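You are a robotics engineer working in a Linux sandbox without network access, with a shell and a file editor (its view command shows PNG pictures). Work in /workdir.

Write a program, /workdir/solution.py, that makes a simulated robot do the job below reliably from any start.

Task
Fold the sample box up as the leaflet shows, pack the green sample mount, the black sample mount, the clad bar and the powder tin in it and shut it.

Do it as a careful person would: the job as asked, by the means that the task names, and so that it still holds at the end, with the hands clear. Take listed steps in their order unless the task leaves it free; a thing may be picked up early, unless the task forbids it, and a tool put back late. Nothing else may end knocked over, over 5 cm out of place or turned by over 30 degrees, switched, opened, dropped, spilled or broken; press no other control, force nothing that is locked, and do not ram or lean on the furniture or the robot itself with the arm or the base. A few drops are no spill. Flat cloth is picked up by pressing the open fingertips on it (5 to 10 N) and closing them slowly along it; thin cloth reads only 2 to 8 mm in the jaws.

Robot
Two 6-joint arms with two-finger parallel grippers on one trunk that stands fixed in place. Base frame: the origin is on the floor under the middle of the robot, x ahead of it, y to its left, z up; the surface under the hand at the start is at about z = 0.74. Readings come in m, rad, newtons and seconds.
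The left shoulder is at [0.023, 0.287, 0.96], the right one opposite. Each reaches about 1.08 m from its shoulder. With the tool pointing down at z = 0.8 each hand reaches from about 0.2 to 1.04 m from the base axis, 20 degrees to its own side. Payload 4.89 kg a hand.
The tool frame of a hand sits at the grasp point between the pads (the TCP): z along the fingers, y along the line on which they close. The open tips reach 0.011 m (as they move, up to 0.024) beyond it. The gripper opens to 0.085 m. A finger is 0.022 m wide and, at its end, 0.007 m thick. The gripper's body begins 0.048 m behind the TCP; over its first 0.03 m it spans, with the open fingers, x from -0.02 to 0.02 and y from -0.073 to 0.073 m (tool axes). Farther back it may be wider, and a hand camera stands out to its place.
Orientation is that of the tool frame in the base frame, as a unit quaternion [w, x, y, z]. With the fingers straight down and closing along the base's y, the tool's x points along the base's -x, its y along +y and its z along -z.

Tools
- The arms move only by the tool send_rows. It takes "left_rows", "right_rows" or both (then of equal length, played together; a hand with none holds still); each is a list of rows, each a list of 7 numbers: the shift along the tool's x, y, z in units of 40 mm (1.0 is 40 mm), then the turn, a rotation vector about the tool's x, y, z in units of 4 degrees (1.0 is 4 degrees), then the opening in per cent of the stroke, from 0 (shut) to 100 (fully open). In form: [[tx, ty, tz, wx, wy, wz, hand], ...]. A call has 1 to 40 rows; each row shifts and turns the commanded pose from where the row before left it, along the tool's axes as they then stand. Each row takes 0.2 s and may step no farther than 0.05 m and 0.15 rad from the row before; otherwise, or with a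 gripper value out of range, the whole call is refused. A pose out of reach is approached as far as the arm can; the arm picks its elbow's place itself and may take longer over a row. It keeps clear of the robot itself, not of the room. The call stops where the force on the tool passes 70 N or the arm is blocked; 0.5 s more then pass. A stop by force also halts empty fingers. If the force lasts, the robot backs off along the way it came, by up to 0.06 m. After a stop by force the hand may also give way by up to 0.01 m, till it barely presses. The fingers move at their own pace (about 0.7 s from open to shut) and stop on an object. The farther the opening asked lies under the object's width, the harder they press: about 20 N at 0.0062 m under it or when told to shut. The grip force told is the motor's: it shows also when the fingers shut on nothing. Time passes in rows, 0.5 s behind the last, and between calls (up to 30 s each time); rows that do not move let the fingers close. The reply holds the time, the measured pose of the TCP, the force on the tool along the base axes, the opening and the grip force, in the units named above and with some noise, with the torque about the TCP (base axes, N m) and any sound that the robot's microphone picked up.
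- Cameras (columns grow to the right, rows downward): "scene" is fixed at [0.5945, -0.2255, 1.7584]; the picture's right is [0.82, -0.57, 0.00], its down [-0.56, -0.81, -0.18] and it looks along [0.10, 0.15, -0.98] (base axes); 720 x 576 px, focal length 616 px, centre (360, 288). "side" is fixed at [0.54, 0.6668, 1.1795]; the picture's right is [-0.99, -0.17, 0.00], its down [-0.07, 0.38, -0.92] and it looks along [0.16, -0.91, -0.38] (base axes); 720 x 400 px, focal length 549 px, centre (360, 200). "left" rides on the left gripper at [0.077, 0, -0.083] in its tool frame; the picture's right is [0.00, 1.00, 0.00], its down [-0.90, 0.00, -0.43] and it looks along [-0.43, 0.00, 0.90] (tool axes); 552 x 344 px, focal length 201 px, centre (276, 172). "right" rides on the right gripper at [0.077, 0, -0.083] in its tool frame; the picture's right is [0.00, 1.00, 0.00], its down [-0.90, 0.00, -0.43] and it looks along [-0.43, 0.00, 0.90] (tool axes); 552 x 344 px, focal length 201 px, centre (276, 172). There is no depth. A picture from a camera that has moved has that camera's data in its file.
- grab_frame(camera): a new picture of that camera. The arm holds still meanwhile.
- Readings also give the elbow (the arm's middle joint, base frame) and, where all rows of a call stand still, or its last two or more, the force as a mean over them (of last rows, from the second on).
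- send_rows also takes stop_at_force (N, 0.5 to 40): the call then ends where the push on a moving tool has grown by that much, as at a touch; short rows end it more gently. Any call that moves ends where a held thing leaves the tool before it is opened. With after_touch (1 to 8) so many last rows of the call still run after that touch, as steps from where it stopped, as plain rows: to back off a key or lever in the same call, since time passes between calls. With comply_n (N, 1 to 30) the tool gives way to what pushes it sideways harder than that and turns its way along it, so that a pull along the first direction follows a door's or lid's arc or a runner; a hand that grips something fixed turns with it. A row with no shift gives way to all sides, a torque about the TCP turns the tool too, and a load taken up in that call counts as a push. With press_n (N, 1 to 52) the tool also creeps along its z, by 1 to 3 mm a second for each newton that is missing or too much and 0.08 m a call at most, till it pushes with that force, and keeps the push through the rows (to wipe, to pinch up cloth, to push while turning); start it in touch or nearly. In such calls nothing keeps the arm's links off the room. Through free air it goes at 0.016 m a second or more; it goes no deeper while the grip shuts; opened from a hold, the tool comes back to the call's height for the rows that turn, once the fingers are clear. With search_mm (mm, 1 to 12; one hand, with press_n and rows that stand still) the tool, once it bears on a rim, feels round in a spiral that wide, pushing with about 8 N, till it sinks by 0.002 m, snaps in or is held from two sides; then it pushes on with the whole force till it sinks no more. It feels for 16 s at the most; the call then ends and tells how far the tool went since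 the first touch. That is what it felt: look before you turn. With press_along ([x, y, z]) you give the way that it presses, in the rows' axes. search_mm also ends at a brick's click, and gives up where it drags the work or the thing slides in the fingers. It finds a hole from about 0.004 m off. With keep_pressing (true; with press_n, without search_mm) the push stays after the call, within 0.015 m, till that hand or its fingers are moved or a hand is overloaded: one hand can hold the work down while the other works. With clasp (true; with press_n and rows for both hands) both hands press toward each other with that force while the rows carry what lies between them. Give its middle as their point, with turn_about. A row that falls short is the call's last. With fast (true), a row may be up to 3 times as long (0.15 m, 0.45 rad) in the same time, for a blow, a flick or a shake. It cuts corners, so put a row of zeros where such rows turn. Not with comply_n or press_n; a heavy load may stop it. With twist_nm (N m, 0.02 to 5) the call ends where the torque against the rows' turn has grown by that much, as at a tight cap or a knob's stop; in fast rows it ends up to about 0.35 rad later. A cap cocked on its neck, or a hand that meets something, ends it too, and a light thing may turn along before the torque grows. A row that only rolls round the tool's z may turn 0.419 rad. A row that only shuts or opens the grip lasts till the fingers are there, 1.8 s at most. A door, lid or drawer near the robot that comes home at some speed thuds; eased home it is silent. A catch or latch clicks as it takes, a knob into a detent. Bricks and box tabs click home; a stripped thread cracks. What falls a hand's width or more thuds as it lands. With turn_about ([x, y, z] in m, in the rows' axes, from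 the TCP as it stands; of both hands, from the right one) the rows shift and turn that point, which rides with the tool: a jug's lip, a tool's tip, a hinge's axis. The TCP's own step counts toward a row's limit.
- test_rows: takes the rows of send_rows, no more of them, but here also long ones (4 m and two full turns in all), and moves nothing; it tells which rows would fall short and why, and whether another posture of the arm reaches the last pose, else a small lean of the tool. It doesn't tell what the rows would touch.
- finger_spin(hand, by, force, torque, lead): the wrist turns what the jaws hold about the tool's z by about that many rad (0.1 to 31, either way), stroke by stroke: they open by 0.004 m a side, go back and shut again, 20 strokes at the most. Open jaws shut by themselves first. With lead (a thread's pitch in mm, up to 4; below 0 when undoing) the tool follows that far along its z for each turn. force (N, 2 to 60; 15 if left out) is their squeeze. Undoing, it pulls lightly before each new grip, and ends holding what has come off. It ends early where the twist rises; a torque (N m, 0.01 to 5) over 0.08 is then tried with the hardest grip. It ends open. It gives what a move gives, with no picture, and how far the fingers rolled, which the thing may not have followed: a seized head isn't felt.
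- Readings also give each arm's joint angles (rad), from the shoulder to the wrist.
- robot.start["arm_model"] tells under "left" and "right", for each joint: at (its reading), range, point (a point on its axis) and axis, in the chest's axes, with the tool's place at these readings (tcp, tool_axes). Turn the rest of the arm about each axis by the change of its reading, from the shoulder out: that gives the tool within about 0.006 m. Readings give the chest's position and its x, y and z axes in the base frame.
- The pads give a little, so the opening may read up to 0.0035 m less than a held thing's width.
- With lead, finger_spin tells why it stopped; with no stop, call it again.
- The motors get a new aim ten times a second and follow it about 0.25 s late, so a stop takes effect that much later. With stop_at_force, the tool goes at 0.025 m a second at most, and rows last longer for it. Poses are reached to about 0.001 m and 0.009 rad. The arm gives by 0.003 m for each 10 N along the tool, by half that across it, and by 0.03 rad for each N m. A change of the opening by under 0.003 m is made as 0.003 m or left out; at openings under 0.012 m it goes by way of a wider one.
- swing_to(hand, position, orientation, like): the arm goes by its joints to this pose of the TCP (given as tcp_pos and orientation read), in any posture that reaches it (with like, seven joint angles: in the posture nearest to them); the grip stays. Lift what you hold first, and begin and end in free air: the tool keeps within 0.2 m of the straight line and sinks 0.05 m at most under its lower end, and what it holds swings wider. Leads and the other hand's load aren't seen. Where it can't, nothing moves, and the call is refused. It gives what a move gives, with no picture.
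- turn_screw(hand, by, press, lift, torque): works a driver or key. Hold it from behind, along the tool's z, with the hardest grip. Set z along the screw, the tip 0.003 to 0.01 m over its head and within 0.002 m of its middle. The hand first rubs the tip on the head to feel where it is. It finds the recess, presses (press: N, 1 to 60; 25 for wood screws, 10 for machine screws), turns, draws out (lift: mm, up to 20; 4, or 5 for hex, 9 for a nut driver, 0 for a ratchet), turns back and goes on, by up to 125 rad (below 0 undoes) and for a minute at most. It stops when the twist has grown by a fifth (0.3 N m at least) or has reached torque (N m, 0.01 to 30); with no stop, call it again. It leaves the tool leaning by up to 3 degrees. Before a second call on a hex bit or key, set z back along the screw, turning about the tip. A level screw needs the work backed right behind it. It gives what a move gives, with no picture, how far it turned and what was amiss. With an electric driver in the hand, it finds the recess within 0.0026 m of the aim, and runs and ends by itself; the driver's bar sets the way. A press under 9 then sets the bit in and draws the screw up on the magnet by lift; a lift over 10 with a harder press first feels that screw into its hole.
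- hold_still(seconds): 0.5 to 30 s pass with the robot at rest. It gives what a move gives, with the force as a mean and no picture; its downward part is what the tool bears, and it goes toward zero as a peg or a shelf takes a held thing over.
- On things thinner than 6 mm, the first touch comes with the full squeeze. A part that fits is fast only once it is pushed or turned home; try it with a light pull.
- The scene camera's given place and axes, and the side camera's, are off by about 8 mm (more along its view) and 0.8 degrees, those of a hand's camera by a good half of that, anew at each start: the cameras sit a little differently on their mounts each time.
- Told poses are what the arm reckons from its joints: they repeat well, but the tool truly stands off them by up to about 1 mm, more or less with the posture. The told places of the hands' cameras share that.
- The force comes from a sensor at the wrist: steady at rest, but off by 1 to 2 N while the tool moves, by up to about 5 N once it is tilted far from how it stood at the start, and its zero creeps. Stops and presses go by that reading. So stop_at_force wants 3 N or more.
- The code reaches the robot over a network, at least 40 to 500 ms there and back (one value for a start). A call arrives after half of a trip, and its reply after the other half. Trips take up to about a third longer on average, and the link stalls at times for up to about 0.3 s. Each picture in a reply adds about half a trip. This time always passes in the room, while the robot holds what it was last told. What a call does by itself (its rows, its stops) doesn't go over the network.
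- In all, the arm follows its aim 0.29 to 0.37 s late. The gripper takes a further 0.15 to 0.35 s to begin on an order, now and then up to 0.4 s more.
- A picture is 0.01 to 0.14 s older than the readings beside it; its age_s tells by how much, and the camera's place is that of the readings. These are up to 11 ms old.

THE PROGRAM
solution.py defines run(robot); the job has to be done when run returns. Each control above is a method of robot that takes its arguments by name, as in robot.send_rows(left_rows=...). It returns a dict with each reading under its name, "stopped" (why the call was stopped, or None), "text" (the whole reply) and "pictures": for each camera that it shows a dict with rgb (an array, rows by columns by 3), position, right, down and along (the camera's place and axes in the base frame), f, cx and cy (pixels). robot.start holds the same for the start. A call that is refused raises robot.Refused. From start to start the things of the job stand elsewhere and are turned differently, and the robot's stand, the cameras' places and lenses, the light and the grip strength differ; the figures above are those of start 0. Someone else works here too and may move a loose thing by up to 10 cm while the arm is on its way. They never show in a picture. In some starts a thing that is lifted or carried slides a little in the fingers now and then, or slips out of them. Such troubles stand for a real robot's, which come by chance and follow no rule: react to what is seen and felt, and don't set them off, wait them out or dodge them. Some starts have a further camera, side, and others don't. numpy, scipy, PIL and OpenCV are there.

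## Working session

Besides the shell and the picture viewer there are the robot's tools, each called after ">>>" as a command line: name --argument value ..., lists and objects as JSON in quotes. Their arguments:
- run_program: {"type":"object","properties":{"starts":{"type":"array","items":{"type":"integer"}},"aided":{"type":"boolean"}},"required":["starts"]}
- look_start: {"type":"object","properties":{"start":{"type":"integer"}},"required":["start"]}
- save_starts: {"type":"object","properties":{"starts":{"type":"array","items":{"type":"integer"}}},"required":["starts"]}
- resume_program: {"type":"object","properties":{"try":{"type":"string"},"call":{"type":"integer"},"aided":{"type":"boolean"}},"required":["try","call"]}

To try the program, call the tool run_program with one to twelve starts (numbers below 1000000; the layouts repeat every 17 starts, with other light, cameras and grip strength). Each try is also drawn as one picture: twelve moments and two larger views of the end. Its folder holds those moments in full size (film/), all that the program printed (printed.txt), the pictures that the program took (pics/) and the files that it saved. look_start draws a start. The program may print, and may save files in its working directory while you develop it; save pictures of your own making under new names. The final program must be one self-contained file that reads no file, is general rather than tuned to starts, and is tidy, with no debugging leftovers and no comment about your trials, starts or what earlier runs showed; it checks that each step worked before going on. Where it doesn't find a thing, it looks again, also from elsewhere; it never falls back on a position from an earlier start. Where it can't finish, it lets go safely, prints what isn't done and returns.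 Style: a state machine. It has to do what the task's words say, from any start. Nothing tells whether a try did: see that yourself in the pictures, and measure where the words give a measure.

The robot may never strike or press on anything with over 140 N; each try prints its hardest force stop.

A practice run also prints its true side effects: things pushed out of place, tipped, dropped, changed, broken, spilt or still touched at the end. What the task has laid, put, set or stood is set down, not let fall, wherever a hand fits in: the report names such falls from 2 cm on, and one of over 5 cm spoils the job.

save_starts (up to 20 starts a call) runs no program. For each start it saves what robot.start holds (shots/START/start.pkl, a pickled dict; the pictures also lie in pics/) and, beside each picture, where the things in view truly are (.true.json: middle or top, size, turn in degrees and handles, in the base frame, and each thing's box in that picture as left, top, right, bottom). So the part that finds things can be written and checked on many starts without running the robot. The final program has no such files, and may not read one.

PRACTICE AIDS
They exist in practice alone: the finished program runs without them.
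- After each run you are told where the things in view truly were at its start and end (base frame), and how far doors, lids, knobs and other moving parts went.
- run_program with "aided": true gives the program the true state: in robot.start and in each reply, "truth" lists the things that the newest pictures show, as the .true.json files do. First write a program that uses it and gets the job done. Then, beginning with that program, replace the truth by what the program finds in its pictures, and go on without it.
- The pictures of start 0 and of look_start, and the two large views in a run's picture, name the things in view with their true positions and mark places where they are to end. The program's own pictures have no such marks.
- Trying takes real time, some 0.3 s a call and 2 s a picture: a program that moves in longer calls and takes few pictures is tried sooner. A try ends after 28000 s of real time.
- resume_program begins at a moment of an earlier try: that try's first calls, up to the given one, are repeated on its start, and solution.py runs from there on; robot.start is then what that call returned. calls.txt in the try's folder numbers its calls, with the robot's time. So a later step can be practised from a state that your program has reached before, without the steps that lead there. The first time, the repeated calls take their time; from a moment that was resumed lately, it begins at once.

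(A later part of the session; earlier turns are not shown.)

```bash
cd /workdir && cat src/50_job.py
```

```text
# ---------------------------------------------------------------- the job

REST = {"left": Pose(vec(330, 400, 260), down(180)), "right": Pose(vec(310, -360, 260), down(180))}
Hold = namedtuple("Hold", "hand x y camera lean toward force")
HOLD_FLOOR = {hand: Hold(hand, 35, 45 * s, 90 * s, 12, 90 * s, 48) for hand, s in SIDE.items()}
HOLD_FRONT = {hand: Hold(hand, -32, 40 * s, 135 * s, 22, 140 * s, 30) for hand, s in SIDE.items()}
HOLD_LID = Hold("left", 150, 40, 90, 15, 135, 48)

# A crease is made by bending a panel as far as `bend`; it then springs back to about `rest`.
Crease = namedtuple("Crease", "hand hold length bend rest least")
CREASES = {
    "right side": Crease("right", HOLD_FLOOR["left"], 39.5, 152, 90, 72),
    "left side": Crease("left", HOLD_FLOOR["right"], 39.5, 152, 90, 72),
    "right wing": Crease("right", HOLD_LID, 31.3, 70, 39, 27),
}

# A panel of the lid is pinched at a point, by fingers that come from a heading on the flat blank.
# It is then led through stages: the angles of the back wall, the lid and the panel, and a wait.
Bend = namedtuple("Bend", "hand panel point come stages")
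BENDS = {
    "back wall": Bend("right", "right wing", (160, -102), -60, [
        (93, 0, 68, 7), (52, 0, 68, 0), (45, 50, 68, 5), (48, 27, 64, 0)]),
    "right wing": Bend("right", "right wing", (221, -105), -30, [(49, 27, 124, 7), (49, 27, 66, 0)]),
    "left wing": Bend("left", "left wing", (221, 105), 30, [(49, 27, 124, 7), (49, 27, 66, 0)]),
    "flap": Bend("right", "flap", (274, -28), -26, [(42, -6, 124, 7), (42, 12, 68, 0)]),
}
ROLLED = {"front wall": 53.0, "wall top": 58.0, "inner wall": 28.0}
LOCKED = {"front wall": 89.0, "wall top": 88.0, "inner wall": 93.0}
SHUT = {"back wall": 90.0, "lid": 92.0, "flap": 90.0, "left wing": 88.0, "right wing": 88.0}
AJAR = {"back wall": 87.0, "lid": 80.0, "flap": 80.0, "left wing": 88.0, "right wing": 88.0}
SPRUNG = {"back wall": 52.0, "lid": 45.0, "flap": 98.0, "left wing": 66.0, "right wing": 66.0}
RECOVER = ("recover",)


def ears(side):
    return [side + " back ear", side + " front ear"]


def on_lid(back, lid, along, inward):
    """The x and z of a point that lies along the lid and inward of it, in box coordinates."""
    return (76.5 + 39 * cos(back) + along * cos(back + lid) - inward * sin(back + lid),
            1.5 + 39 * sin(back) + along * sin(back + lid) + inward * cos(back + lid))


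class Job:
    """The state machine. Each state acts and looks; what is then known decides on the next state."""

    TRIES = {"place": 14, "pack": 10, "find_items": 8, "lock_front": 5}

    def __init__(self, robot):
        self.hands = Hands(robot)
        self.errors = {camera: np.zeros(6) for camera in (*HANDS, "scene")}
        self.box = self.table = self.clutter = self.fixtures = None
        self.holding = self.carrying = self.unconfirmed = None
        self.folds = dict(FLAT)
        self.guesses = [{}]
        self.items, self.doubted = {}, []
        self.faint, self.fallen, self.sought, self.done = set(), set(), set(), set()
        self.visits = Counter()

    def run(self):
        state = self.next_state()
        while state and self.visits[state] < self.TRIES.get(state[0], 4):
            self.visits[state] += 1
            try:
                getattr(self, state[0])(*state[1:])
                state = self.next_state()
            except (Trouble, self.hands.robot.Refused) as trouble:
                print(f"{' '.join(state)}: {trouble}")
                if state != RECOVER:
                    state, self.visits[RECOVER] = RECOVER, 0
        self.withdraw()
        if state:
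            print(f"Gave up at '{' '.join(state)}'. Not done: {', '.join(self.left_to_do())}.")
        else:
            print("The box is folded, packed and shut.")

    def next_state(self):
        if self.table is None:
            return ("survey",)
        if "shut" in self.done:
            return None
        if self.missing():
            return ("find_items",)
        state = self.next_fold() or next((("pack", name) for name in ITEMS if not self.packed(name)), ("shut",))
        if state == ("shut",) and self.folds["flap"] < 80 and self.slope() < 110 and self.visits["squeeze_flap",] < 3:
            state = ("squeeze_flap",)
        if any(map(self.in_box, ITEMS)):
            return state
        if state[0] != "pack":
            room = self.room_needed()
            for name, item in self.items.items():
                if room.distance(item.points()).min() < 4 and self.visits["park", name] < 4:
                    return ("park", name)
        return state if self.well_placed(state) else ("place", *state)

    def next_fold(self):
        def creased(name):
            return self.folds[name] >= CREASES[name].least

        if "lock" not in self.done:
            for side in ("right", "left"):
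                if not creased(side + " side") and max(self.folds[ear] for ear in ears(side)) < 45:
                    return ("crease", side + " side")
            for side in ("left", "right"):
                if side not in self.done:
                    return ("turn_ears", side)
            return ("lock_front",) if self.folds["wall top"] > 35 else ("roll_front",)
        if any(map(self.in_box, ITEMS)):
            return None
        if self.slope() < 25:
            return ("bend", "back wall") if creased("right wing") else ("crease", "right wing")
        for name in ("right wing", "left wing", "flap"):
            if name not in self.done or self.folds[name] < 50:
                return ("bend", name if self.slope() > 60 else "back wall")
        return ("bend", "flap") if self.slope() > 66 and self.visits["bend", "flap"] < 3 else None

    def slope(self):
        """The lid's angle to the table: 0 when it lies flat, 180 when it is shut."""
        return self.folds["back wall"] + self.folds["lid"]

    def station(self, state):
        at_edge, near = stations(self.table)
        return near if "lock" in self.done and state[0] not in ("pack", "shut") else at_edge

    def is_flat(self):
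        return max(self.folds.values()) < 30

    def well_placed(self, state):
        """Whether the box is near enough its station. Only the flat blank can be turned."""
        goal = self.station(state)
        off = vec(self.box.x - goal.x, self.box.y - goal.y, wrap(self.box.yaw - goal.yaw) * self.is_flat())
        strict = self.is_flat() and self.visits[("place", *state)] < 10
        return (np.abs(off) < ((10, 20, 6) if strict else (15, 32, 10))).all()

    def room_needed(self):
        works = stations(self.table)
        return room_needed(self.box, self.folds, strokes(self.box, works[0]), works)

    def missing(self):
        return [name for name in ITEMS if name not in self.items]

    def others(self, *names):
        return [item for name, item in self.items.items() if name not in names]

    def in_box(self, name):
        return "lock" in self.done and name in self.items \
            and (np.abs(self.box.from_table(self.items[name].origin)[:2]) < (74, 90)).all()

    def packed(self, name):
        return name in self.done and self.in_box(name)

    def shapes(self, name):
        """The ways in which an item may lie."""
        if self.packed(name):
            return [self.items[name].shape]
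        return [ITEMS[name]] + ITEMS[name].tumbled() * (name in self.fallen)

    def doubt(self, name):
        """Has the item looked for elsewhere next time, unless all the table has been searched for it in vain."""
        if name not in self.sought:
            self.doubted.append(self.items[name])

    def left_to_do(self):
        folding = ["folding the box"] if self.table is None or self.next_fold() else []
        return folding + [f"packing the {name}" for name in ITEMS if not self.packed(name)] + ["shutting the box"]

    # ------------------------------------------------------------ looking

    def view(self, camera):
        picture = self.hands.picture(camera)
        return View(camera, picture, self.errors[camera], np.vstack([self.hands.balls(hand) for hand in HANDS]))

    def expect(self, folds, *mishaps):
        """Notes what the next moves should make of these folds, and what else they might."""
        self.guesses = [folds, *mishaps, {name: self.folds[name] for name in folds}]
        self.folds.update(folds)

    def look(self, *hands):
        """Finds the box near its last place, and measures the folds that may have changed."""
        views = [self.view(camera) for camera in (*hands, "scene")]
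        fit = self.measure(views, self.box)
        if fit.match < 0.6:
            fit = best([fit, self.measure(views, self.box_in(views[-1]).place)])
        if fit.match < 0.5 or fit.doubt > 1.0:
            raise Trouble("the box is not as expected")
        self.box_moved(fit.place)
        self.folds = fit.folds
        self.guesses = [{name: fit.folds[name] for name in ("back wall", "lid") if fit.folds[name] > 25}]
        return views[-1]

    def box_in(self, scene):
        """How the scene shows the box, which may have been pushed or moved."""
        fits = []
        for guess in self.guesses:
            folds = {**self.folds, **guess}
            found = search_box(scene, folds, self.box, 150, self.box.yaw + np.arange(-60, 61, 3))
            places = [Place(x, y, found.yaw) for x, y, _ in spots_round(found, 12, 12)] if found else []
            fits += [fit_box([scene], place, folds, list(guess)) for place in [self.box] + places]
        return best(fits)

    def measure(self, views, place):
        """The best fit that comes of the guesses; a good one ends the search."""
        fits = []
        for guess in self.guesses:
            fits.append(fit_folds(views, place, {**self.folds, **guess}, list(guess)))
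            if fits[-1].match > 0.68:
                break
        return best(fits)

    def box_moved(self, place):
        for name in list(filter(self.in_box, ITEMS)):
            shape, was = self.items[name]
            x, y, _ = place.to_table(self.box.from_table(was.origin))
            self.items[name] = Item(shape, Place(x, y, was.yaw + place.yaw - self.box.yaw))
        self.box = place

    def look_for_items(self, view, names):
        """Searches the view for these items, wherever it looks down steeply and at nothing that is known."""
        front, wall, line = self.table
        spots = table_spots(4, (front, front + 500), (wall, min(line + 250, 450)))
        if self.fixtures:
            spots = spots[self.fixtures.distance(spots) > 8]
        spots = spots[unit(view.eye - spots - 10 * Z)[:, 2] > cos(50)]
        finder = ItemFinder(view, self.box, self.folds)
        finder.rule_out(self.others(*names) + self.doubted)
        found = finder.search({name: self.shapes(name) for name in names}, spots)
        for name, item in found.items():
            if name not in self.items or np.linalg.norm(item.origin - self.items[name].origin) > 10:
                self.done.discard(name)
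        self.items.update(found)
        return not self.missing()

    def map_table(self, scene):
        """Checks where the items are, looks for those that have gone, and maps what else stands about.

        A faint item, which it took a hand's camera to find, is not given up because the scene fails to show it.
        """
        finder, lost = ItemFinder(scene, self.box, self.folds), self.missing()
        for name, item in list(self.items.items()):
            found = finder.near(item)
            if found and not self.packed(name):
                self.items[name] = found
            elif not found and finder.shows(item):
                lost.append(name)
                if not self.packed(name) and name not in self.faint:
                    del self.items[name]
        if lost:
            self.look_for_items(scene, lost)
        self.clutter = find_clutter(scene, self.table, self.box, self.folds, self.items.values())
        if self.fixtures is None and not self.missing():
            self.fixtures = self.clutter

    def survey(self):
        """Finds the flat blank, learns from it how the cameras sit, and maps the table."""
        self.hands.travel(240, **REST)
        scene = self.view("scene")
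        place = search_box(scene, FLAT) or self.search_with_hands(lambda view: search_box(view, FLAT))
        if place is None:
            raise Trouble("the blank is not in sight")
        self.box = fit_box([scene], place, FLAT).place
        yaw = (self.box.yaw + 90) % 180 - 90 + 10 * (self.visits["survey",] - 1)
        middle = Place(*self.box.to_table((60, 0, 0))[:2], yaw)
        spots = {"right": [((-40, -40, 130), down(-90, 8, 180)), ((-110, 0, 140), down(180, 5))],
                 "left": [((-70, 60, 140), down(90, 15, 135)), ((-130, 10, 140), down(180, 15, 135))]}
        views = [scene]
        for hand in spots:
            for point, axes in spots[hand]:
                self.hands.travel(130, **{hand: tip_pose(middle, point, axes)})
                views.append(self.view(hand))
            self.hands.travel(180, **{hand: REST[hand]})
        places = [search_box(view, FLAT, self.box, 80, self.box.yaw + np.arange(-4, 5, 2)) for view in views]
        if None in places:
            raise Trouble("a camera does not show the blank")
        box, errors, sound = calibrate(views, places)
        if not sound:
            raise Trouble("the cameras do not agree on the blank")
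        self.box, self.errors = box, errors
        scene = self.view("scene")
        self.table = find_table(scene, box)
        if self.table is None:
            raise Trouble("the table's edges are not in sight")
        self.map_table(scene)

    def search_with_hands(self, find):
        """Looks over the table with the hands' cameras until `find` finds something."""
        front = self.table.front if self.table else 480
        for hand, spots in (("left", [(60, 60), (60, -120)]), ("right", [(60, -380), (220, -380), (60, -220)])):
            for x, y in spots:
                self.hands.travel(200, **{hand: tip_pose(TABLE, (front + x, y, 200), down(180, 10))})
                found = find(self.view(hand))
                if found:
                    break
            self.hands.travel(200, **{hand: REST[hand]})
            if found:
                return found
        return None

    def overview(self):
        self.let_go(to_rest=True)
        self.map_table(self.look())

    def find_items(self):
        self.overview()
        if self.missing():
            self.faint.update(self.missing())
            if not self.search_with_hands(lambda view: self.look_for_items(view, self.missing())):
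                self.sought.update(self.missing())
                self.doubted.clear()
                raise Trouble("not in sight: " + ", ".join(self.missing()))
            self.clutter = find_clutter(self.view("scene"), self.table, self.box, self.folds, self.items.values())

    # ------------------------------------------------------------ holding and moving the box
< truncated lines 315-608 >
...   goal = Place(spot[0], spot[1], place.yaw)
        grasp = self.surroundings(name).choose([
            (grasp, grasp.hand, [grasp_pose(grasp, spot, lift, 18) for spot in (place, goal) for lift in (0, 75)],
             grasp_cost(grasp, place, self.box)) for grasp in grasps(shape, (0, 12, -12, 24, -24, 34, -34))])
        if grasp is None:
            self.draw_out(name)
        else:
            self.carry(name, grasp, [goal])

    def draw_out(self, name):
        """Draws an item into the open with shut fingertips pressed on its top. One that stands high tips over."""
        hands, (shape, place), around = self.hands, self.items[name], self.surroundings(name)
        top, options = place.origin + Z * (self.ground(place) + shape.height), []
        headings = (place.yaw + 90, place.yaw - 90) if shape.height > UNDER_LID else range(0, 360, 30)
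        for toward, hand, side, lean in product(headings, HANDS, (1, -1), (45, 20)):
            pull = (32 if self.in_box(name) else 70) * heading(toward)
            pose = tip_pose(TABLE, top, down(toward + 90 * side, lean, toward), 0, (0, 7 * side, 0))
            room = around.table_room(place.origin + np.outer((0, 0.4, 0.7, 1), pull))
            if room[1:].min() > min(room[0], shape.length / 2) + 3:
                poses = [raised(pose, 60), pose, pose._replace(point=pose.point + pull)]
                options.append(((hand, pose, pull), hand, poses, -room[-1] / 2 - lean / 5))
        choice = around.choose(options)
        if choice is None:
            self.doubt(name)
            del self.items[name]
            raise Trouble("no way to get at the " + name)
        hand, pose, pull = choice
        found = self.approach(name, hand, raised(pose, 60))
        if found:
            del self.items[name]
            above = max(56 - top[2], 14) * Z
            hands.lower(**{hand: pose._replace(point=pose.point + found.origin - place.origin + above)})
            if not hands.feel(hand, -above - 6 * Z):
                raise Trouble(f"the {name} is not under the fingers")
            hands.shift(hand, -2 * Z)
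            hands.shift(hand, pull, 6)
            hands.shift(hand, 50 * Z, 10)

    def slot(self, name):
        """The item's own place in the box or, if that is taken, the nearest free one."""
        shape = self.items[name].shape
        spots = table_spots(2, (-64 + shape.width / 2, 69 - shape.width / 2),
                            (-76 + shape.length / 2, 77 - shape.length / 2))
        cost = np.linalg.norm(spots[:, :2] - PACKING[name], axis=1)
        rim = spots[:, None] + shape.rim(90)[0]
        for other in self.others(name):
            gap = np.linalg.norm(rim[:, :, None] - self.box.from_table(other.points(0, [0])), axis=3).min((1, 2))
            cost += 100 * np.maximum(6 - gap, 0)
        return self.box.to_table(spots[np.argmin(cost)])

    def packing_moves(self, name):
        """The ways of taking an item to its slot, as options to choose from. It comes in over a side."""
        (shape, place), (x, y, _) = self.items[name], self.slot(name)
        gate = self.box.to_table((-10, np.copysign(205, self.box.from_table(place.origin)[1]), 0))
        gate, foot = (place.origin, CARD) if self.in_box(name) else (gate, 0.0)
        for grasp in grasps(shape, [0]):
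            for yaw in np.array((180, 90, 270)) - grasp.camera if shape.is_round else (90, 270):
                way = [Place(gate[0], gate[1], place.yaw), Place(gate[0], gate[1], self.box.yaw + yaw),
                       Place(x, y, self.box.yaw + yaw)]
                poses = [grasp_pose(grasp, place, lift, 18) for lift in (foot, 75)]
                poses += [grasp_pose(grasp, way[-1], CARD, 9)]
                poses += [grasp_pose(grasp, spot, CARRY_HEIGHT) for spot in between(place, way[0], 2)]
                twist = abs(wrap(way[-1].yaw - place.yaw))
                yield (grasp, way), grasp.hand, poses, grasp_cost(grasp, place, self.box) + twist / 40

    def pack(self, name):
        """Sets an item down on the box's floor. One that has fallen in is taken up and set down anew."""
        self.overview()
        if name not in self.items or self.packed(name):
            return
        too_high = self.items[name].shape.height > UNDER_LID
        choice = None if too_high else self.surroundings(name).choose(list(self.packing_moves(name)))
        if self.in_box(name) and self.visits["pack", name] > 7:
            self.done.add(name)
        elif choice:
            self.carry(name, *choice)
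        elif too_high or self.in_box(name):
            self.draw_out(name)
        else:
            self.park(name)

    def approach(self, name, hand, pose):
        """Brings the hand over an item and tells where that is, or None if it has to be looked for again.

        An item that only the scene's camera finds, but twice in the same place, counts as being there.
        """
        shape, planned = self.items[name]
        self.hands.travel(175, **{hand: pose})
        self.hands.take_aim(hand, loaded=False)
        found = ItemFinder(self.view(hand), self.box, self.folds).near(self.items[name])
        if found:
            turned = (not shape.is_round) * ((found.place.yaw - planned.yaw + 90) % 180 - 90)
            return found.place._replace(yaw=planned.yaw + turned)
        if self.unconfirmed and np.linalg.norm(self.unconfirmed.origin - planned.origin) < 5:
            self.doubt(name)
            return planned
        self.unconfirmed = planned
        self.faint.discard(name)
        return None

    def carry(self, name, grasp, way):
        """Takes the item, carries it low by way of these places, and sets it down by touch."""
        hands, hand = self.hands, grasp.hand
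        place = self.approach(name, hand, grasp_pose(grasp, self.items[name].place, 75, 18))
        if place is None:
            return
        shape, _ = self.items.pop(name)
        hands.move(hand, grasp_pose(grasp, place, 35, 18)._replace(step=20))
        hands.lower(**{hand: grasp_pose(grasp, place, self.ground(place), 18)})
        hands.grip(hand, grasp.width - 10, 5)
        if not -5 < hands.opening(hand) - grasp.width < 3:
            raise Trouble(f"the {name} is not between the fingers")
        self.carrying = (hand, grasp_pose(grasp, place, self.ground(place), -10), grasp.width)
        poses = [grasp_pose(grasp, spot, CARRY_HEIGHT, -10)._replace(step=20) for spot in [place] + way]
        if hands.move(hand, *poses, holding=True) or hands.opening(hand) < grasp.width - 6:
            self.carrying = None
            self.fallen.add(name)
            raise Trouble(f"the {name} slipped out of the fingers")
        self.set_down(grasp_pose(grasp, way[-1], self.ground(way[-1]), -10))
        self.items[name] = Item(shape, way[-1])
        if self.in_box(name):
            self.done.add(name)
        hands.shift(hand, 60 * Z, 20)

    def set_down(self, pose):
        """Lowers the held item until it stands, and opens the fingers."""
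        hand, _, width = self.carrying
        if self.hands.move(hand, raised(pose, 14)._replace(step=5), stop_at_force=5):
            raise Trouble("the item came down on something")
        self.hands.feel(hand, -18 * Z, 3.5)
        self.hands.grip(hand, width + 9)
        self.carrying = None

    # ------------------------------------------------------------ shutting

    def on_lid_corner(self, back, lid, along, tilt, y, over=0.0, lean=30.0, opening=44.0, step=8.0):
        """The right hand with one finger on the lid and the other, if open, beside the right wing."""
        axes = turn(Y, tilt) @ down(180, lean, -90)
        edge = (11 * np.clip((180 - back - lid - tilt) / 5, -1, 1), opening / 2, 0)
        x, z = on_lid(back, lid, along + edge[0], -CARD / 2)
        return self.at(vec(x, y, z) + over * axes[:, 2], axes, opening, edge, step)

    def at_left_wing(self, lid, y, step):
        x, z = on_lid(90, lid, 112, 22)
        return self.at((x, y, z), turn(Y, 0.7 * (90 - lid)) @ down(90, 25), 0, BACK_EDGE, step)

    def at_front_wall(self, x, z, step=40.0, y=45.0):
        return self.at((x, y, z), down(180, 20), 0, BACK_EDGE, step)

    def hold_front_wall(self, right):
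        """Pins the box by its front wall with the left hand, and brings the right to this pose."""
        self.hands.travel(self.headroom(), left=self.at_front_wall(-71, 52, y=58), right=right)
        self.hands.press("left", 14)
        if not 34 < self.hands.tip("left")[2] < 45:
            raise Trouble("the front wall is not under the finger")

    def squeeze_flap(self):
        """Tips the lid forward and squeezes the flap against it, so that the flap stays square."""
        hands = self.hands

        def over(back, lid, behind, above, step):
            x, z = vec(*on_lid(back, lid, 143, 0)) + (behind, above)
            return self.straddle((x - 84, z), (x, z), step, -40)

        def at(flap, slack=0.0, back=90.0, roll=0.0):
            """The fingers roll on the lid and on the flap's edge; sliding, they would buckle the lid."""
            behind, across = vec(-50, -CARD / 2, 0), heading(12 + 0.43 * flap + roll)
            span = min((32 * heading(flap) - behind) @ across + slack, 84)
            tips = behind + span * across, behind
            return self.straddle(*(on_lid(back, 25, 143 + u, w) for u, w, _ in tips), 4, -40)

        self.let_go()
        self.look(*HANDS)
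        back, lid = self.folds["back wall"], self.folds["lid"]
        self.hold_front_wall(over(back, lid, 16, 55, 40))
        self.expect({"back wall": 48.0, "lid": 23.0, "flap": 98.0})
        forward = [over(angle, lid, 2, -18, 8) for angle in np.linspace(back, 85 - lid, 4)]
        hands.move("right", over(back, lid, 16, -18, 15), *forward, at(65, 40, 68, 15), at(65, 20))
        for flap in range(65, 170, 20):
            hands.move("right", at(flap), at(flap))
        hands.wait(7)
        hands.move("right", *[at(flap, 10) for flap in (165, 145, 125, 105, 85)])
        hands.move("right", over(70, 20, 2, -18, 8), over(45, 18, 10, -18, 8), over(45, 18, 10, 60, 15))
        self.let_go()
        self.look(*HANDS)

    def lower_lid(self):
        """Brings the lid over and steers its wings inside the sides."""
        hands, corner, wing = self.hands, self.on_lid_corner, self.at_left_wing
        behind, aside = down(180, 30, -90), self.at((-80, 135, 110), down(120, 20))
        way = [self.at((250, -80, 130), behind, 44), corner(38, 0, 130, 10, -65, 22, step=20)]
        way += [corner(*angles, -65, over) for *angles, over in (
            (50, 0, 130, 12, 22), (65, 0, 130, 15, 22), (80, 0, 112, 25, 0), (90, 5, 96, 35, 0),
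            (90, 20, 96, 45, 0), (90, 34, 102, 45, 0))]

        def steer(lid, slack=0.0):
            hands.move_both({"left": [wing(lid - 2, 83 + slack, 5)],
                             "right": [corner(90, lid, 110, min(45, 90 - lid), -45 - slack, step=5)]})

        self.hold_front_wall(self.at((250, -90, 160), behind, 44))
        self.expect(AJAR, SHUT, SPRUNG)
        hands.move("right", *way[:2])
        hands.move("right", *way[2:], corner(90, 44, 110, 45, -65))
        hands.wait(5)
        hands.move("right", corner(90, 34, 110, 45, -65))
        hands.shift("left", self.box.axes @ (-10, 10, 25))
        hands.take_aim("left", loaded=False)
        hands.move("left", aside, wing(32, 115, 40), wing(32, 103, 4))
        for lid in (34, 44, 51, 58, 65, 72):
            steer(lid)
            if np.linalg.norm(hands.force("right")) > 13:
                steer(34)
                steer(34, 25)
                hands.move("left", aside)
                hands.move("right", *way[::-1])
                raise Trouble("a wing of the lid is caught")
        hands.move_both({"left": [wing(70, 110, 5)], "right": [corner(90, 72, 110, 18, -45, lean=0, step=5)]})
        hands.move("left", self.at((-60, 125, 90), down(130, 20)))

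    def shut(self):
        """Lowers the lid, steers the flap inside the front wall, and presses the lid home."""
        hands, front = self.hands, self.at_front_wall

        def on_top(lid, step):
            return self.on_lid_corner(90, lid, 110, max(0, 90 - lid), -45, lean=0, opening=0, step=step)

        self.overview()
        if not all(map(self.packed, ITEMS)):
            return
        self.let_go()
        self.look(*HANDS)
        if self.slope() < 140:
            self.lower_lid()
        else:
            self.expect(AJAR, SHUT, SPRUNG)
            hands.travel(self.headroom(), left=front(-110, 90), right=on_top(55, 40))
        hands.move_both({"left": [front(-110, 75), front(-95, 51)], "right": [on_top(72, 8)]})
        hands.move("left", front(-64, 51, 3))
        hands.move("right", on_top(80, 3))
        hands.move("left", front(-90, 56, 8))
        hands.move("right", on_top(85, 4), on_top(90, 4), on_top(93, 4), stop_at_force=15)
        is_home = hands.tip("right")[2] < 41
        if is_home:
            self.expect(SHUT, AJAR, SPRUNG)
            hands.wait(7)
        hands.shift("right", 12 * Z, 4)
        self.let_go()
        self.look(*HANDS)
        if is_home and 176 < self.slope() < 188 and min(self.folds[name] for name in AJAR) > 45:
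            self.done.add("shut")

    # ------------------------------------------------------------ when something goes wrong

    def free_hands(self):
        """Puts back what a hand carries, and lifts both hands off whatever they touch."""
        hands = self.hands
        if self.carrying:
            hand, origin, _ = self.carrying
            hands.take_aim(hand)
            now, over = hands.aim[hand], raised(origin, CARRY_HEIGHT)._replace(step=20)
            hands.move(hand, raised(now, over.point[2] - now.point[2]), over)
            self.set_down(origin)
        for hand in HANDS:
            hands.take_aim(hand)
            if hands.opening(hand) > 1.2:
                hands.grip(hand, min(hands.opening(hand) + 14, STROKE))
            hands.shift(hand, Z * max(0, 60 - hands.tip(hand)[2]), 6)
        self.holding = None

    def recover(self):
        """Takes the hands away and finds out afresh how the box and the items lie."""
        self.free_hands()
        self.hands.travel(200, **REST)
        if self.table is None:
            return
        scene = self.view("scene")
        place, self.folds, *_ = self.box_in(scene)
        self.box_moved(place)
        self.let_go()
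        if self.visits[RECOVER] > 1:
            free = AJAR if "lock" in self.done else ["left side", "right side", *ears("left"), *ears("right"), *ROLLED]
            self.guesses.append({name: self.folds[name] for name in free})
        self.look(*HANDS)
        self.map_table(scene)

    def withdraw(self):
        try:
            self.free_hands()
            self.hands.travel(200, **REST)
        except (Trouble, self.hands.robot.Refused) as trouble:
            print(f"The hands could not be taken all the way back: {trouble}")


def run(robot):
    Job(robot).run()
```

```bash
cd /workdir && sed -n 313,612p src/50_job.py
```

```text
    # ------------------------------------------------------------ holding and moving the box

    def at(self, point, axes, opening=0.0, edge=(0, 0, 0), step=40.0):
        return tip_pose(self.box, point, axes, opening, edge)._replace(step=step)

    def headroom(self):
        """A height at which fingertips pass over the box."""
        return max(70.0, folded_rims(self.box, self.folds)[0][:, 2].max() + 20)

    def let_go(self, to_rest=False):
        """Takes both hands off the box, each to its own side."""
        self.holding = None
        height = max(self.headroom(), 175 * to_rest)
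        x, y, _ = self.box.to_table(PIVOT)
        aside = {hand: tip_pose(TABLE, (min(x, 680), max(y + 200 * s, self.table.wall + 210), height + 20), down(180))
                 for hand, s in SIDE.items()}
        self.hands.travel(height, **(REST if to_rest else aside))

    def hold(self, hold):
        """Pins the box to the table with one hand's shut fingers."""
        if self.holding == hold:
            return
        self.let_go()
        axes = down(hold.camera, hold.lean, hold.toward)
        self.hands.travel(self.headroom(), **{hold.hand: self.at((hold.x, hold.y, 60), axes)})
        self.look(*HANDS)
        self.hands.move(hold.hand, self.at((hold.x, hold.y, 60), axes))
        self.hands.lower(**{hold.hand: self.at((hold.x, hold.y, 9), axes)})
        self.hands.press(hold.hand, hold.force)
        self.hands.press(hold.hand, hold.force, self.hands.force(hold.hand) * (0.4, 0.4, 0))
        if self.hands.force(hold.hand)[2] < 0.7 * hold.force or self.hands.tip(hold.hand)[2] > 10:
            raise Trouble("the box is not pinned down")
        self.holding = hold

    def place(self, *next_state):
        """One stroke that slides the box toward its station: with two hands while it is flat."""
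        goal = strokes(self.box, self.station(next_state))[0]
        self.let_go()
        if self.is_flat():
            fingers = drag_grips(self.box, goal, self.table, self.hands.arms)
        else:
            fingers = {"left": (vec(20, 0, 0), down(120, 15))}
        self.hands.travel(self.headroom(), **{
            hand: self.at(point + 60 * Z, axes) for hand, (point, axes) in fingers.items()})
        self.look(*fingers)
        self.hands.move_both({hand: [self.at(point + z * Z, axes) for z in (60, 40)]
                              for hand, (point, axes) in fingers.items()})
        self.hands.lower(**{hand: self.at(point + 11 * Z, axes) for hand, (point, axes) in fingers.items()})
        for hand in fingers:
            if not self.hands.feel(hand, -12 * Z):
                raise Trouble("no card under the finger")
        way = between(self.box, goal, 16)
        self.hands.move_both({hand: [carried(raised(self.hands.aim[hand], -5), self.box, place)._replace(step=8)
                                     for place in [self.box] + way] for hand in fingers})
        self.box_moved(way[12])
        self.hands.move_both({hand: slow(4, raised(self.hands.aim[hand], 16)) for hand in fingers})
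        self.let_go()
        self.box_moved(self.box_in(self.view("scene")).place)
        self.look(*HANDS)

    # ------------------------------------------------------------ folding

    def hover(self, hand, pose):
        """Brings the hand over its work and looks at the box from there."""
        self.hands.travel(self.headroom(), **{hand: pose})
        before = self.box
        self.look(*HANDS)
        if np.linalg.norm(self.box.origin - before.origin) > 12 or abs(wrap(self.box.yaw - before.yaw)) > 8:
            raise Trouble("the box has moved")
        self.hands.take_aim(hand, loaded=False)

    def feel_edge(self, hand, edge, way, expected):
        """Feels inward for a cut edge of the card; tells how far outside `expected` it lies."""
        off = 6.0
        for _ in range(3):
            touched = self.hands.feel(hand, -(off + 6) * self.box.axes @ way)
            off = (self.box.from_table(self.hands.tip(hand, edge)) - expected) @ way
            if off < 2.5:
                break
        if touched and abs(off) < 3.5:
            return off
        raise Trouble("the card's edge is not where it was seen")

    def crease(self, name):
        """Lifts a panel by its edge, gets under it, and bends it over far enough to stay up."""
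        crease, hands = CREASES[name], self.hands
        hand, length, way = crease.hand, crease.length, PANELS[name].way
        hinge, axes, grip, before = PANELS[name].hinge * (1, 1, 0), down(bearing(way)), length - 7, self.folds[name]

        def at(out, z, step):
            return self.at(hinge + way * out + Z * z, axes, 0, BACK_EDGE, step)

        def arc(angles, radius, step):
            return [at(radius * cos(a) + 1.3 * sin(a), 1.5 + radius * sin(a) - 1.3 * cos(a), step) for a in angles]

        self.hold(crease.hold)
        self.hover(hand, at(length + 6, 60, 40))
        self.expect({name: crease.rest, **{ear: -19.0 for ear in PANELS if PANELS[ear].parent == name}})
        hands.move(hand, at(length + 6, 40, 20))
        hands.lower(**{hand: at(length + 6, 6, 5)})
        if not hands.feel(hand, -10 * Z) or abs(hands.tip(hand)[2]) > 2.8:
            raise Trouble("no bare table beside the " + name)
        hinge[2] = hands.tip(hand)[2]
        hands.move(hand, at(length + 6, 4, 5))
        hands.take_aim(hand, loaded=False)
        hands.move(hand, at(length + 6, 1.1 if before < 12 else 0.3, 3))
        if before < 12:
            hinge += way * self.feel_edge(hand, BACK_EDGE, way, hinge + way * length)
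            hands.move(hand, at(length, 0.3, 3), at(grip, 0.2, 3), *arc((8, 16, 24, 32, 40), grip, 3),
                       at(length + 4, 0.6 * length, 10), at(length + 4, 5, 10), at(length + 3, 0.3, 4))
        bend = min(crease.bend + 8 * (self.visits["crease", name] - 1) * (before > crease.rest / 2), 172)
        hands.move(hand, at(grip + 2, 0.3, 3), *arc((10, 20, 30, *np.linspace(45, min(bend, 90), 4)), grip, 3))
        if hands.tip(hand)[2] < grip - 7:
            raise Trouble("the finger is caught under the " + name)
        if bend < 110:
            hands.wait(7)
            hands.move(hand, at(length + 2, grip, 8), at(length + 2, 60, 20))
        else:
            height = 1.5 + length * sin(bend) - 1.5 * cos(bend)
            hands.move(hand, *arc([110], grip, 5), *arc([125], grip + 1, 5), *arc([138], grip + 3, 5),
                       at(-length - 1, height + 1, 3), at(-length - 1, height - 2, 3))
            hands.wait(3)
            hands.shift(hand, Z * np.clip(1.3 * (hinge[2] + height - hands.tip(hand)[2]), -5, 5))
            hands.wait(4)
            hands.move(hand, at(6 - length, length + 8, 8), at(6 - length, 65, 20))
        self.hover(hand, at(length - 10, 70, 40))

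    def turn_ears(self, hand):
        """Swings the two ears of one side in across the box, then sets the side upright again."""
        s, hands = SIDE[hand], self.hands
        axes, side, before = down(90 * s), hand + " side", dict(self.folds)

        def at(end, angle, gap=0.0, z=20.0, step=10.0):
            along, across = vec(end * cos(angle), -s * sin(angle), 0), vec(end * sin(angle), s * cos(angle), 0)
            off = CARD / 2 + gap + 7 * abs(across[0]) + 11 * abs(across[1])
            return self.at(vec(73 * end, 91.5 * s, z) + 33 * along + off * across, axes, step=step)

        self.hold(HOLD_FLOOR[OTHER[hand]])
        self.hover(hand, self.at((0, 120 * s, 70), axes))
        self.expect(dict.fromkeys([side, *ears(hand)], 90.0))
        for ear, end in zip(ears(hand), (1, -1)):
            if before[ear] < 68:
                start = np.clip(before[ear] - 26, -60, -35) if before[ear] < 40 else before[ear] - 30
                hands.move(hand, at(end, start, 12, 65, 40))
                hands.lower(**{hand: at(end, start, 12)})
                hands.move(hand, *[at(end, angle) for angle in np.linspace(start + 5, 157, 14)])
                hands.wait(5)
                hands.move(hand, *[at(end, angle, step=15) for angle in (130, 100, 70)], at(end, 70, z=65, step=20))
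        hands.move(hand, *[self.at((0, y * s, z), axes, 0, BACK_EDGE, step) for y, z, step in (
            (107.5, 65, 40), (107.5, 30, 15), (89.3, 31.5, 4), (107.5, 30, 10), (107.5, 65, 20))])
        self.hover(hand, self.at((0, 110 * s, 80), axes))
        if min(self.folds[name] for name in [side, *ears(hand)]) >= 68:
            self.done.add(hand)

    def roll_front(self):
        """Lifts the front strip, which overhangs the table, and rolls it over the ears."""
        hands, axes, hinge = self.hands, down(180), vec(-76.5, 0, 0)

        def at(x, z, step):
            return self.at(hinge + vec(x + 76.5, 0, z), axes, 0, BACK_EDGE, step)

        self.hold(HOLD_FLOOR["left"])
        self.hover("right", at(-166, 70, 40))
        flat = self.folds["front wall"] < 8
        self.expect(ROLLED)
        hands.move("right", at(-166, 30, 20))
        hands.lower(right=at(-166, -6, 5))
        if flat:
            hinge -= X * self.feel_edge("right", BACK_EDGE, -X, hinge - 83 * X)
        lift = [at(-76.5 - 79 * cos(a), 79 * sin(a) - max(6, 1 + a / 10), 3.5) for a in range(0, 101, 10)]
        roll = [at(x, z, 5) for x, z in ((-52, 65), (-42, 59), (-34, 53), (-30, 46), (-28, 40), (-28, 34),
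                                         (-28, 28), (-30, 22), (-32, 17), (-32, 11))]
        hands.move("right", *lift, *roll)
        hands.wait(5)
        hands.move("right", at(-24, 45, 10), at(-50, 70, 10), at(-100, 90, 10))
        self.hover("right", at(-100, 100, 40))

    def straddle(self, front, back, step=4.0, y=0.0):
        """The right hand across a fold, its two fingertips at these x and z."""
        span, (x, z) = vec(*back) - front, (vec(*back) + front) / 2
        return self.at((x, y, z), down(-90, bearing(span), 180), np.linalg.norm(span), step=step)

    def swing_inner_wall(self):
        """Pinches the inner wall toward the front wall, lifting it until its tabs scrape past the floor."""
        hands, at = self.hands, self.straddle

        def follow(*tips):
            for outer, inner in tips:
                hands.move("right", at(outer, inner))

        hands.move("right", at((-125, 80), (-70, 112), 40), at((-112, 28), (-57, 64), 15))
        follow(((-95, 28), (-44, 66)), ((-78, 28), (-36, 64)), ((-78, 28), (-50, 59)), ((-78, 28), (-49, 46)),
               ((-78, 28), (-47, 37)))
        for _ in range(4):
            follow(((-79, 27), (-46, 29)), ((-79, 20), (-50, 21)), ((-79, 16), (-55, 16)), ((-78, 14), (-60, 14)))
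            hands.move("right", *[at((-73.1, 14), (-73, 14))] * 5)
            for _ in range(9):
                if hands.opening("right") < 10.5:
                    return
                hands.shift("right", 1.5 * Z)
            hands.grip("right", 30)
        raise Trouble("the inner wall does not come round")

    def lock_front(self):
        """Folds the inner wall down and pushes its tabs into the floor's slots until both click."""
        hands, at = self.hands, self.straddle
        self.hold(HOLD_FLOOR["left"])
        self.hover("right", at((-125, 80), (-70, 112), 40))
        if self.folds["front wall"] > 75:
            hands.move("right", at((-88, 70), (-58, 70), 40))
        else:
            hands.clicks = 0
            self.expect(ROLLED)
            self.swing_inner_wall()
            hands.grip("right", 30)
        self.expect(LOCKED)
        hands.move("right", at((-88, 13), (-58, 13), 10))
        hands.take_aim("right", loaded=False)
        hands.move("right", *[at((-73.1, 13), (-73, 13))] * 6)
        while hands.clicks < 2 and hands.force("right")[2] < 34 and hands.aim["right"].point[2] > 18:
            hands.shift("right", -1.5 * Z)
        hands.grip("right", 30)
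        hands.move("right", at((-88, 70), (-58, 70), 15))
        hands.move("right", *[self.at((-72, 0, 70), down(-90))] * 3, self.at((-72, 0, 48), down(-90), step=10))
        hands.press("right", 25)
        hands.move("right", self.at((-72, 0, 70), down(-90), step=10))
        if hands.clicks >= 2:
            self.expect({"front wall": LOCKED["front wall"]})
        self.hover("right", self.at((-40, -20, 90), down(-90)))
        if self.folds["front wall"] > 78 and (hands.clicks >= 2 or self.visits["lock_front",] >= 4):
            self.done.add("lock")

    def bend(self, name):
        """Pinches a panel of the lid and leads the back wall, the lid and that panel through their stages."""
        hands, (hand, panel, point, come, stages) = self.hands, BENDS[name]
        hinges = ("back wall", "lid", panel)

        def at(angles, opening=0.0, off=0.0, step=8.0):
            axes, shift = panel_frames(self.box, {**self.folds, **dict(zip(hinges, angles))})[panel]
            along, across = -heading(come), -SIDE[hand] * Z
            tool = axes @ np.stack([np.cross(across, along), across, along], 1)
            tcp = vec(*point, CARD / 2) - along * (off + tip_length(opening))
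            return Pose(shift + axes @ tcp, tool, opening, step)

        def found():
            back, lid, angle = (self.folds[hinge] for hinge in hinges)
            return vec(back, lid, max(angle, stages[0][2]) if name == "back wall" else angle)

        self.hold(HOLD_FRONT[OTHER[hand]])
        self.hover(hand, at(found(), 42, 48, 40))
        angles = found()
        self.expect(dict(zip(hinges, stages[-1])))
        hands.move(hand, at(angles, 42, 35, 20), at(angles, 42, 7), at(angles, 20, 2), at(angles))
        hands.grip(hand, 0)
        if not 1.2 < hands.opening(hand) < 6:
            raise Trouble(f"the {panel} is not between the fingers")
        for *stage, seconds in stages:
            if hands.move(hand, *map(at, np.linspace(angles, stage, 9)[1:]), holding=True):
                raise Trouble(f"the {panel} slipped from the fingers")
            if seconds:
                hands.wait(seconds)
            angles = stage
        hands.move(hand, *[at(angles, 36, 3)] * 4)
        hands.move(hand, at(angles, 36, 48, 12))
        self.done.add(name)
        self.let_go()
        self.look(*HANDS)

    # ------------------------------------------------------------ moving the items

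    def ground(self, place):
        """The height at which an item stands there: on the card or on the table."""
        lying = [outline for outline in folded_outlines(self.box, self.folds) if outline[:, 2].max() < 8]
        return CARD * any(inside(outline, place.origin) for outline in lying)

    def surroundings(self, name):
        return Surroundings(self.hands.arms, self.table, self.clutter, self.box, self.folds, self.others(name))

    def parking_spot(self, name):
        """The nearest spot of bare table that is out of the way and easy for a hand to get at."""
        (front, wall, line), item = self.table, self.items[name]
        spots = table_spots(8, (front + 45, min(front + 450, 860)), (wall + 185, min(line, 150) + 120))
        room = np.min([self.room_needed().distance(spots) - item.shape.length / 2 + 35,
                       self.clutter.distance(spots) - 15,
                       *[np.linalg.norm(spots - other.origin, axis=1) - 35 for other in self.others(name)]], 0)
        far = np.linalg.norm(spots - item.origin, axis=1)
        return spots[np.argmin(far + 30 * np.maximum(50 - room, 0))]

    def park(self, name):
        """Sets an item down where it is out of the way."""
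        self.overview()
        if name not in self.items:
            return
        (shape, place), spot = self.items[name], self.parking_spot(name)
        goal = Place(spot[0], spot[1], place.yaw)
        grasp = self.surroundings(name).choose([
            (grasp, grasp.hand, [grasp_pose(grasp, spot, lift, 18) for spot in (place, goal) for lift in (0, 75)],
             grasp_cost(grasp, place, self.box)) for grasp in grasps(shape, (0, 12, -12, 24, -24, 34, -34))])
        if grasp is None:
```

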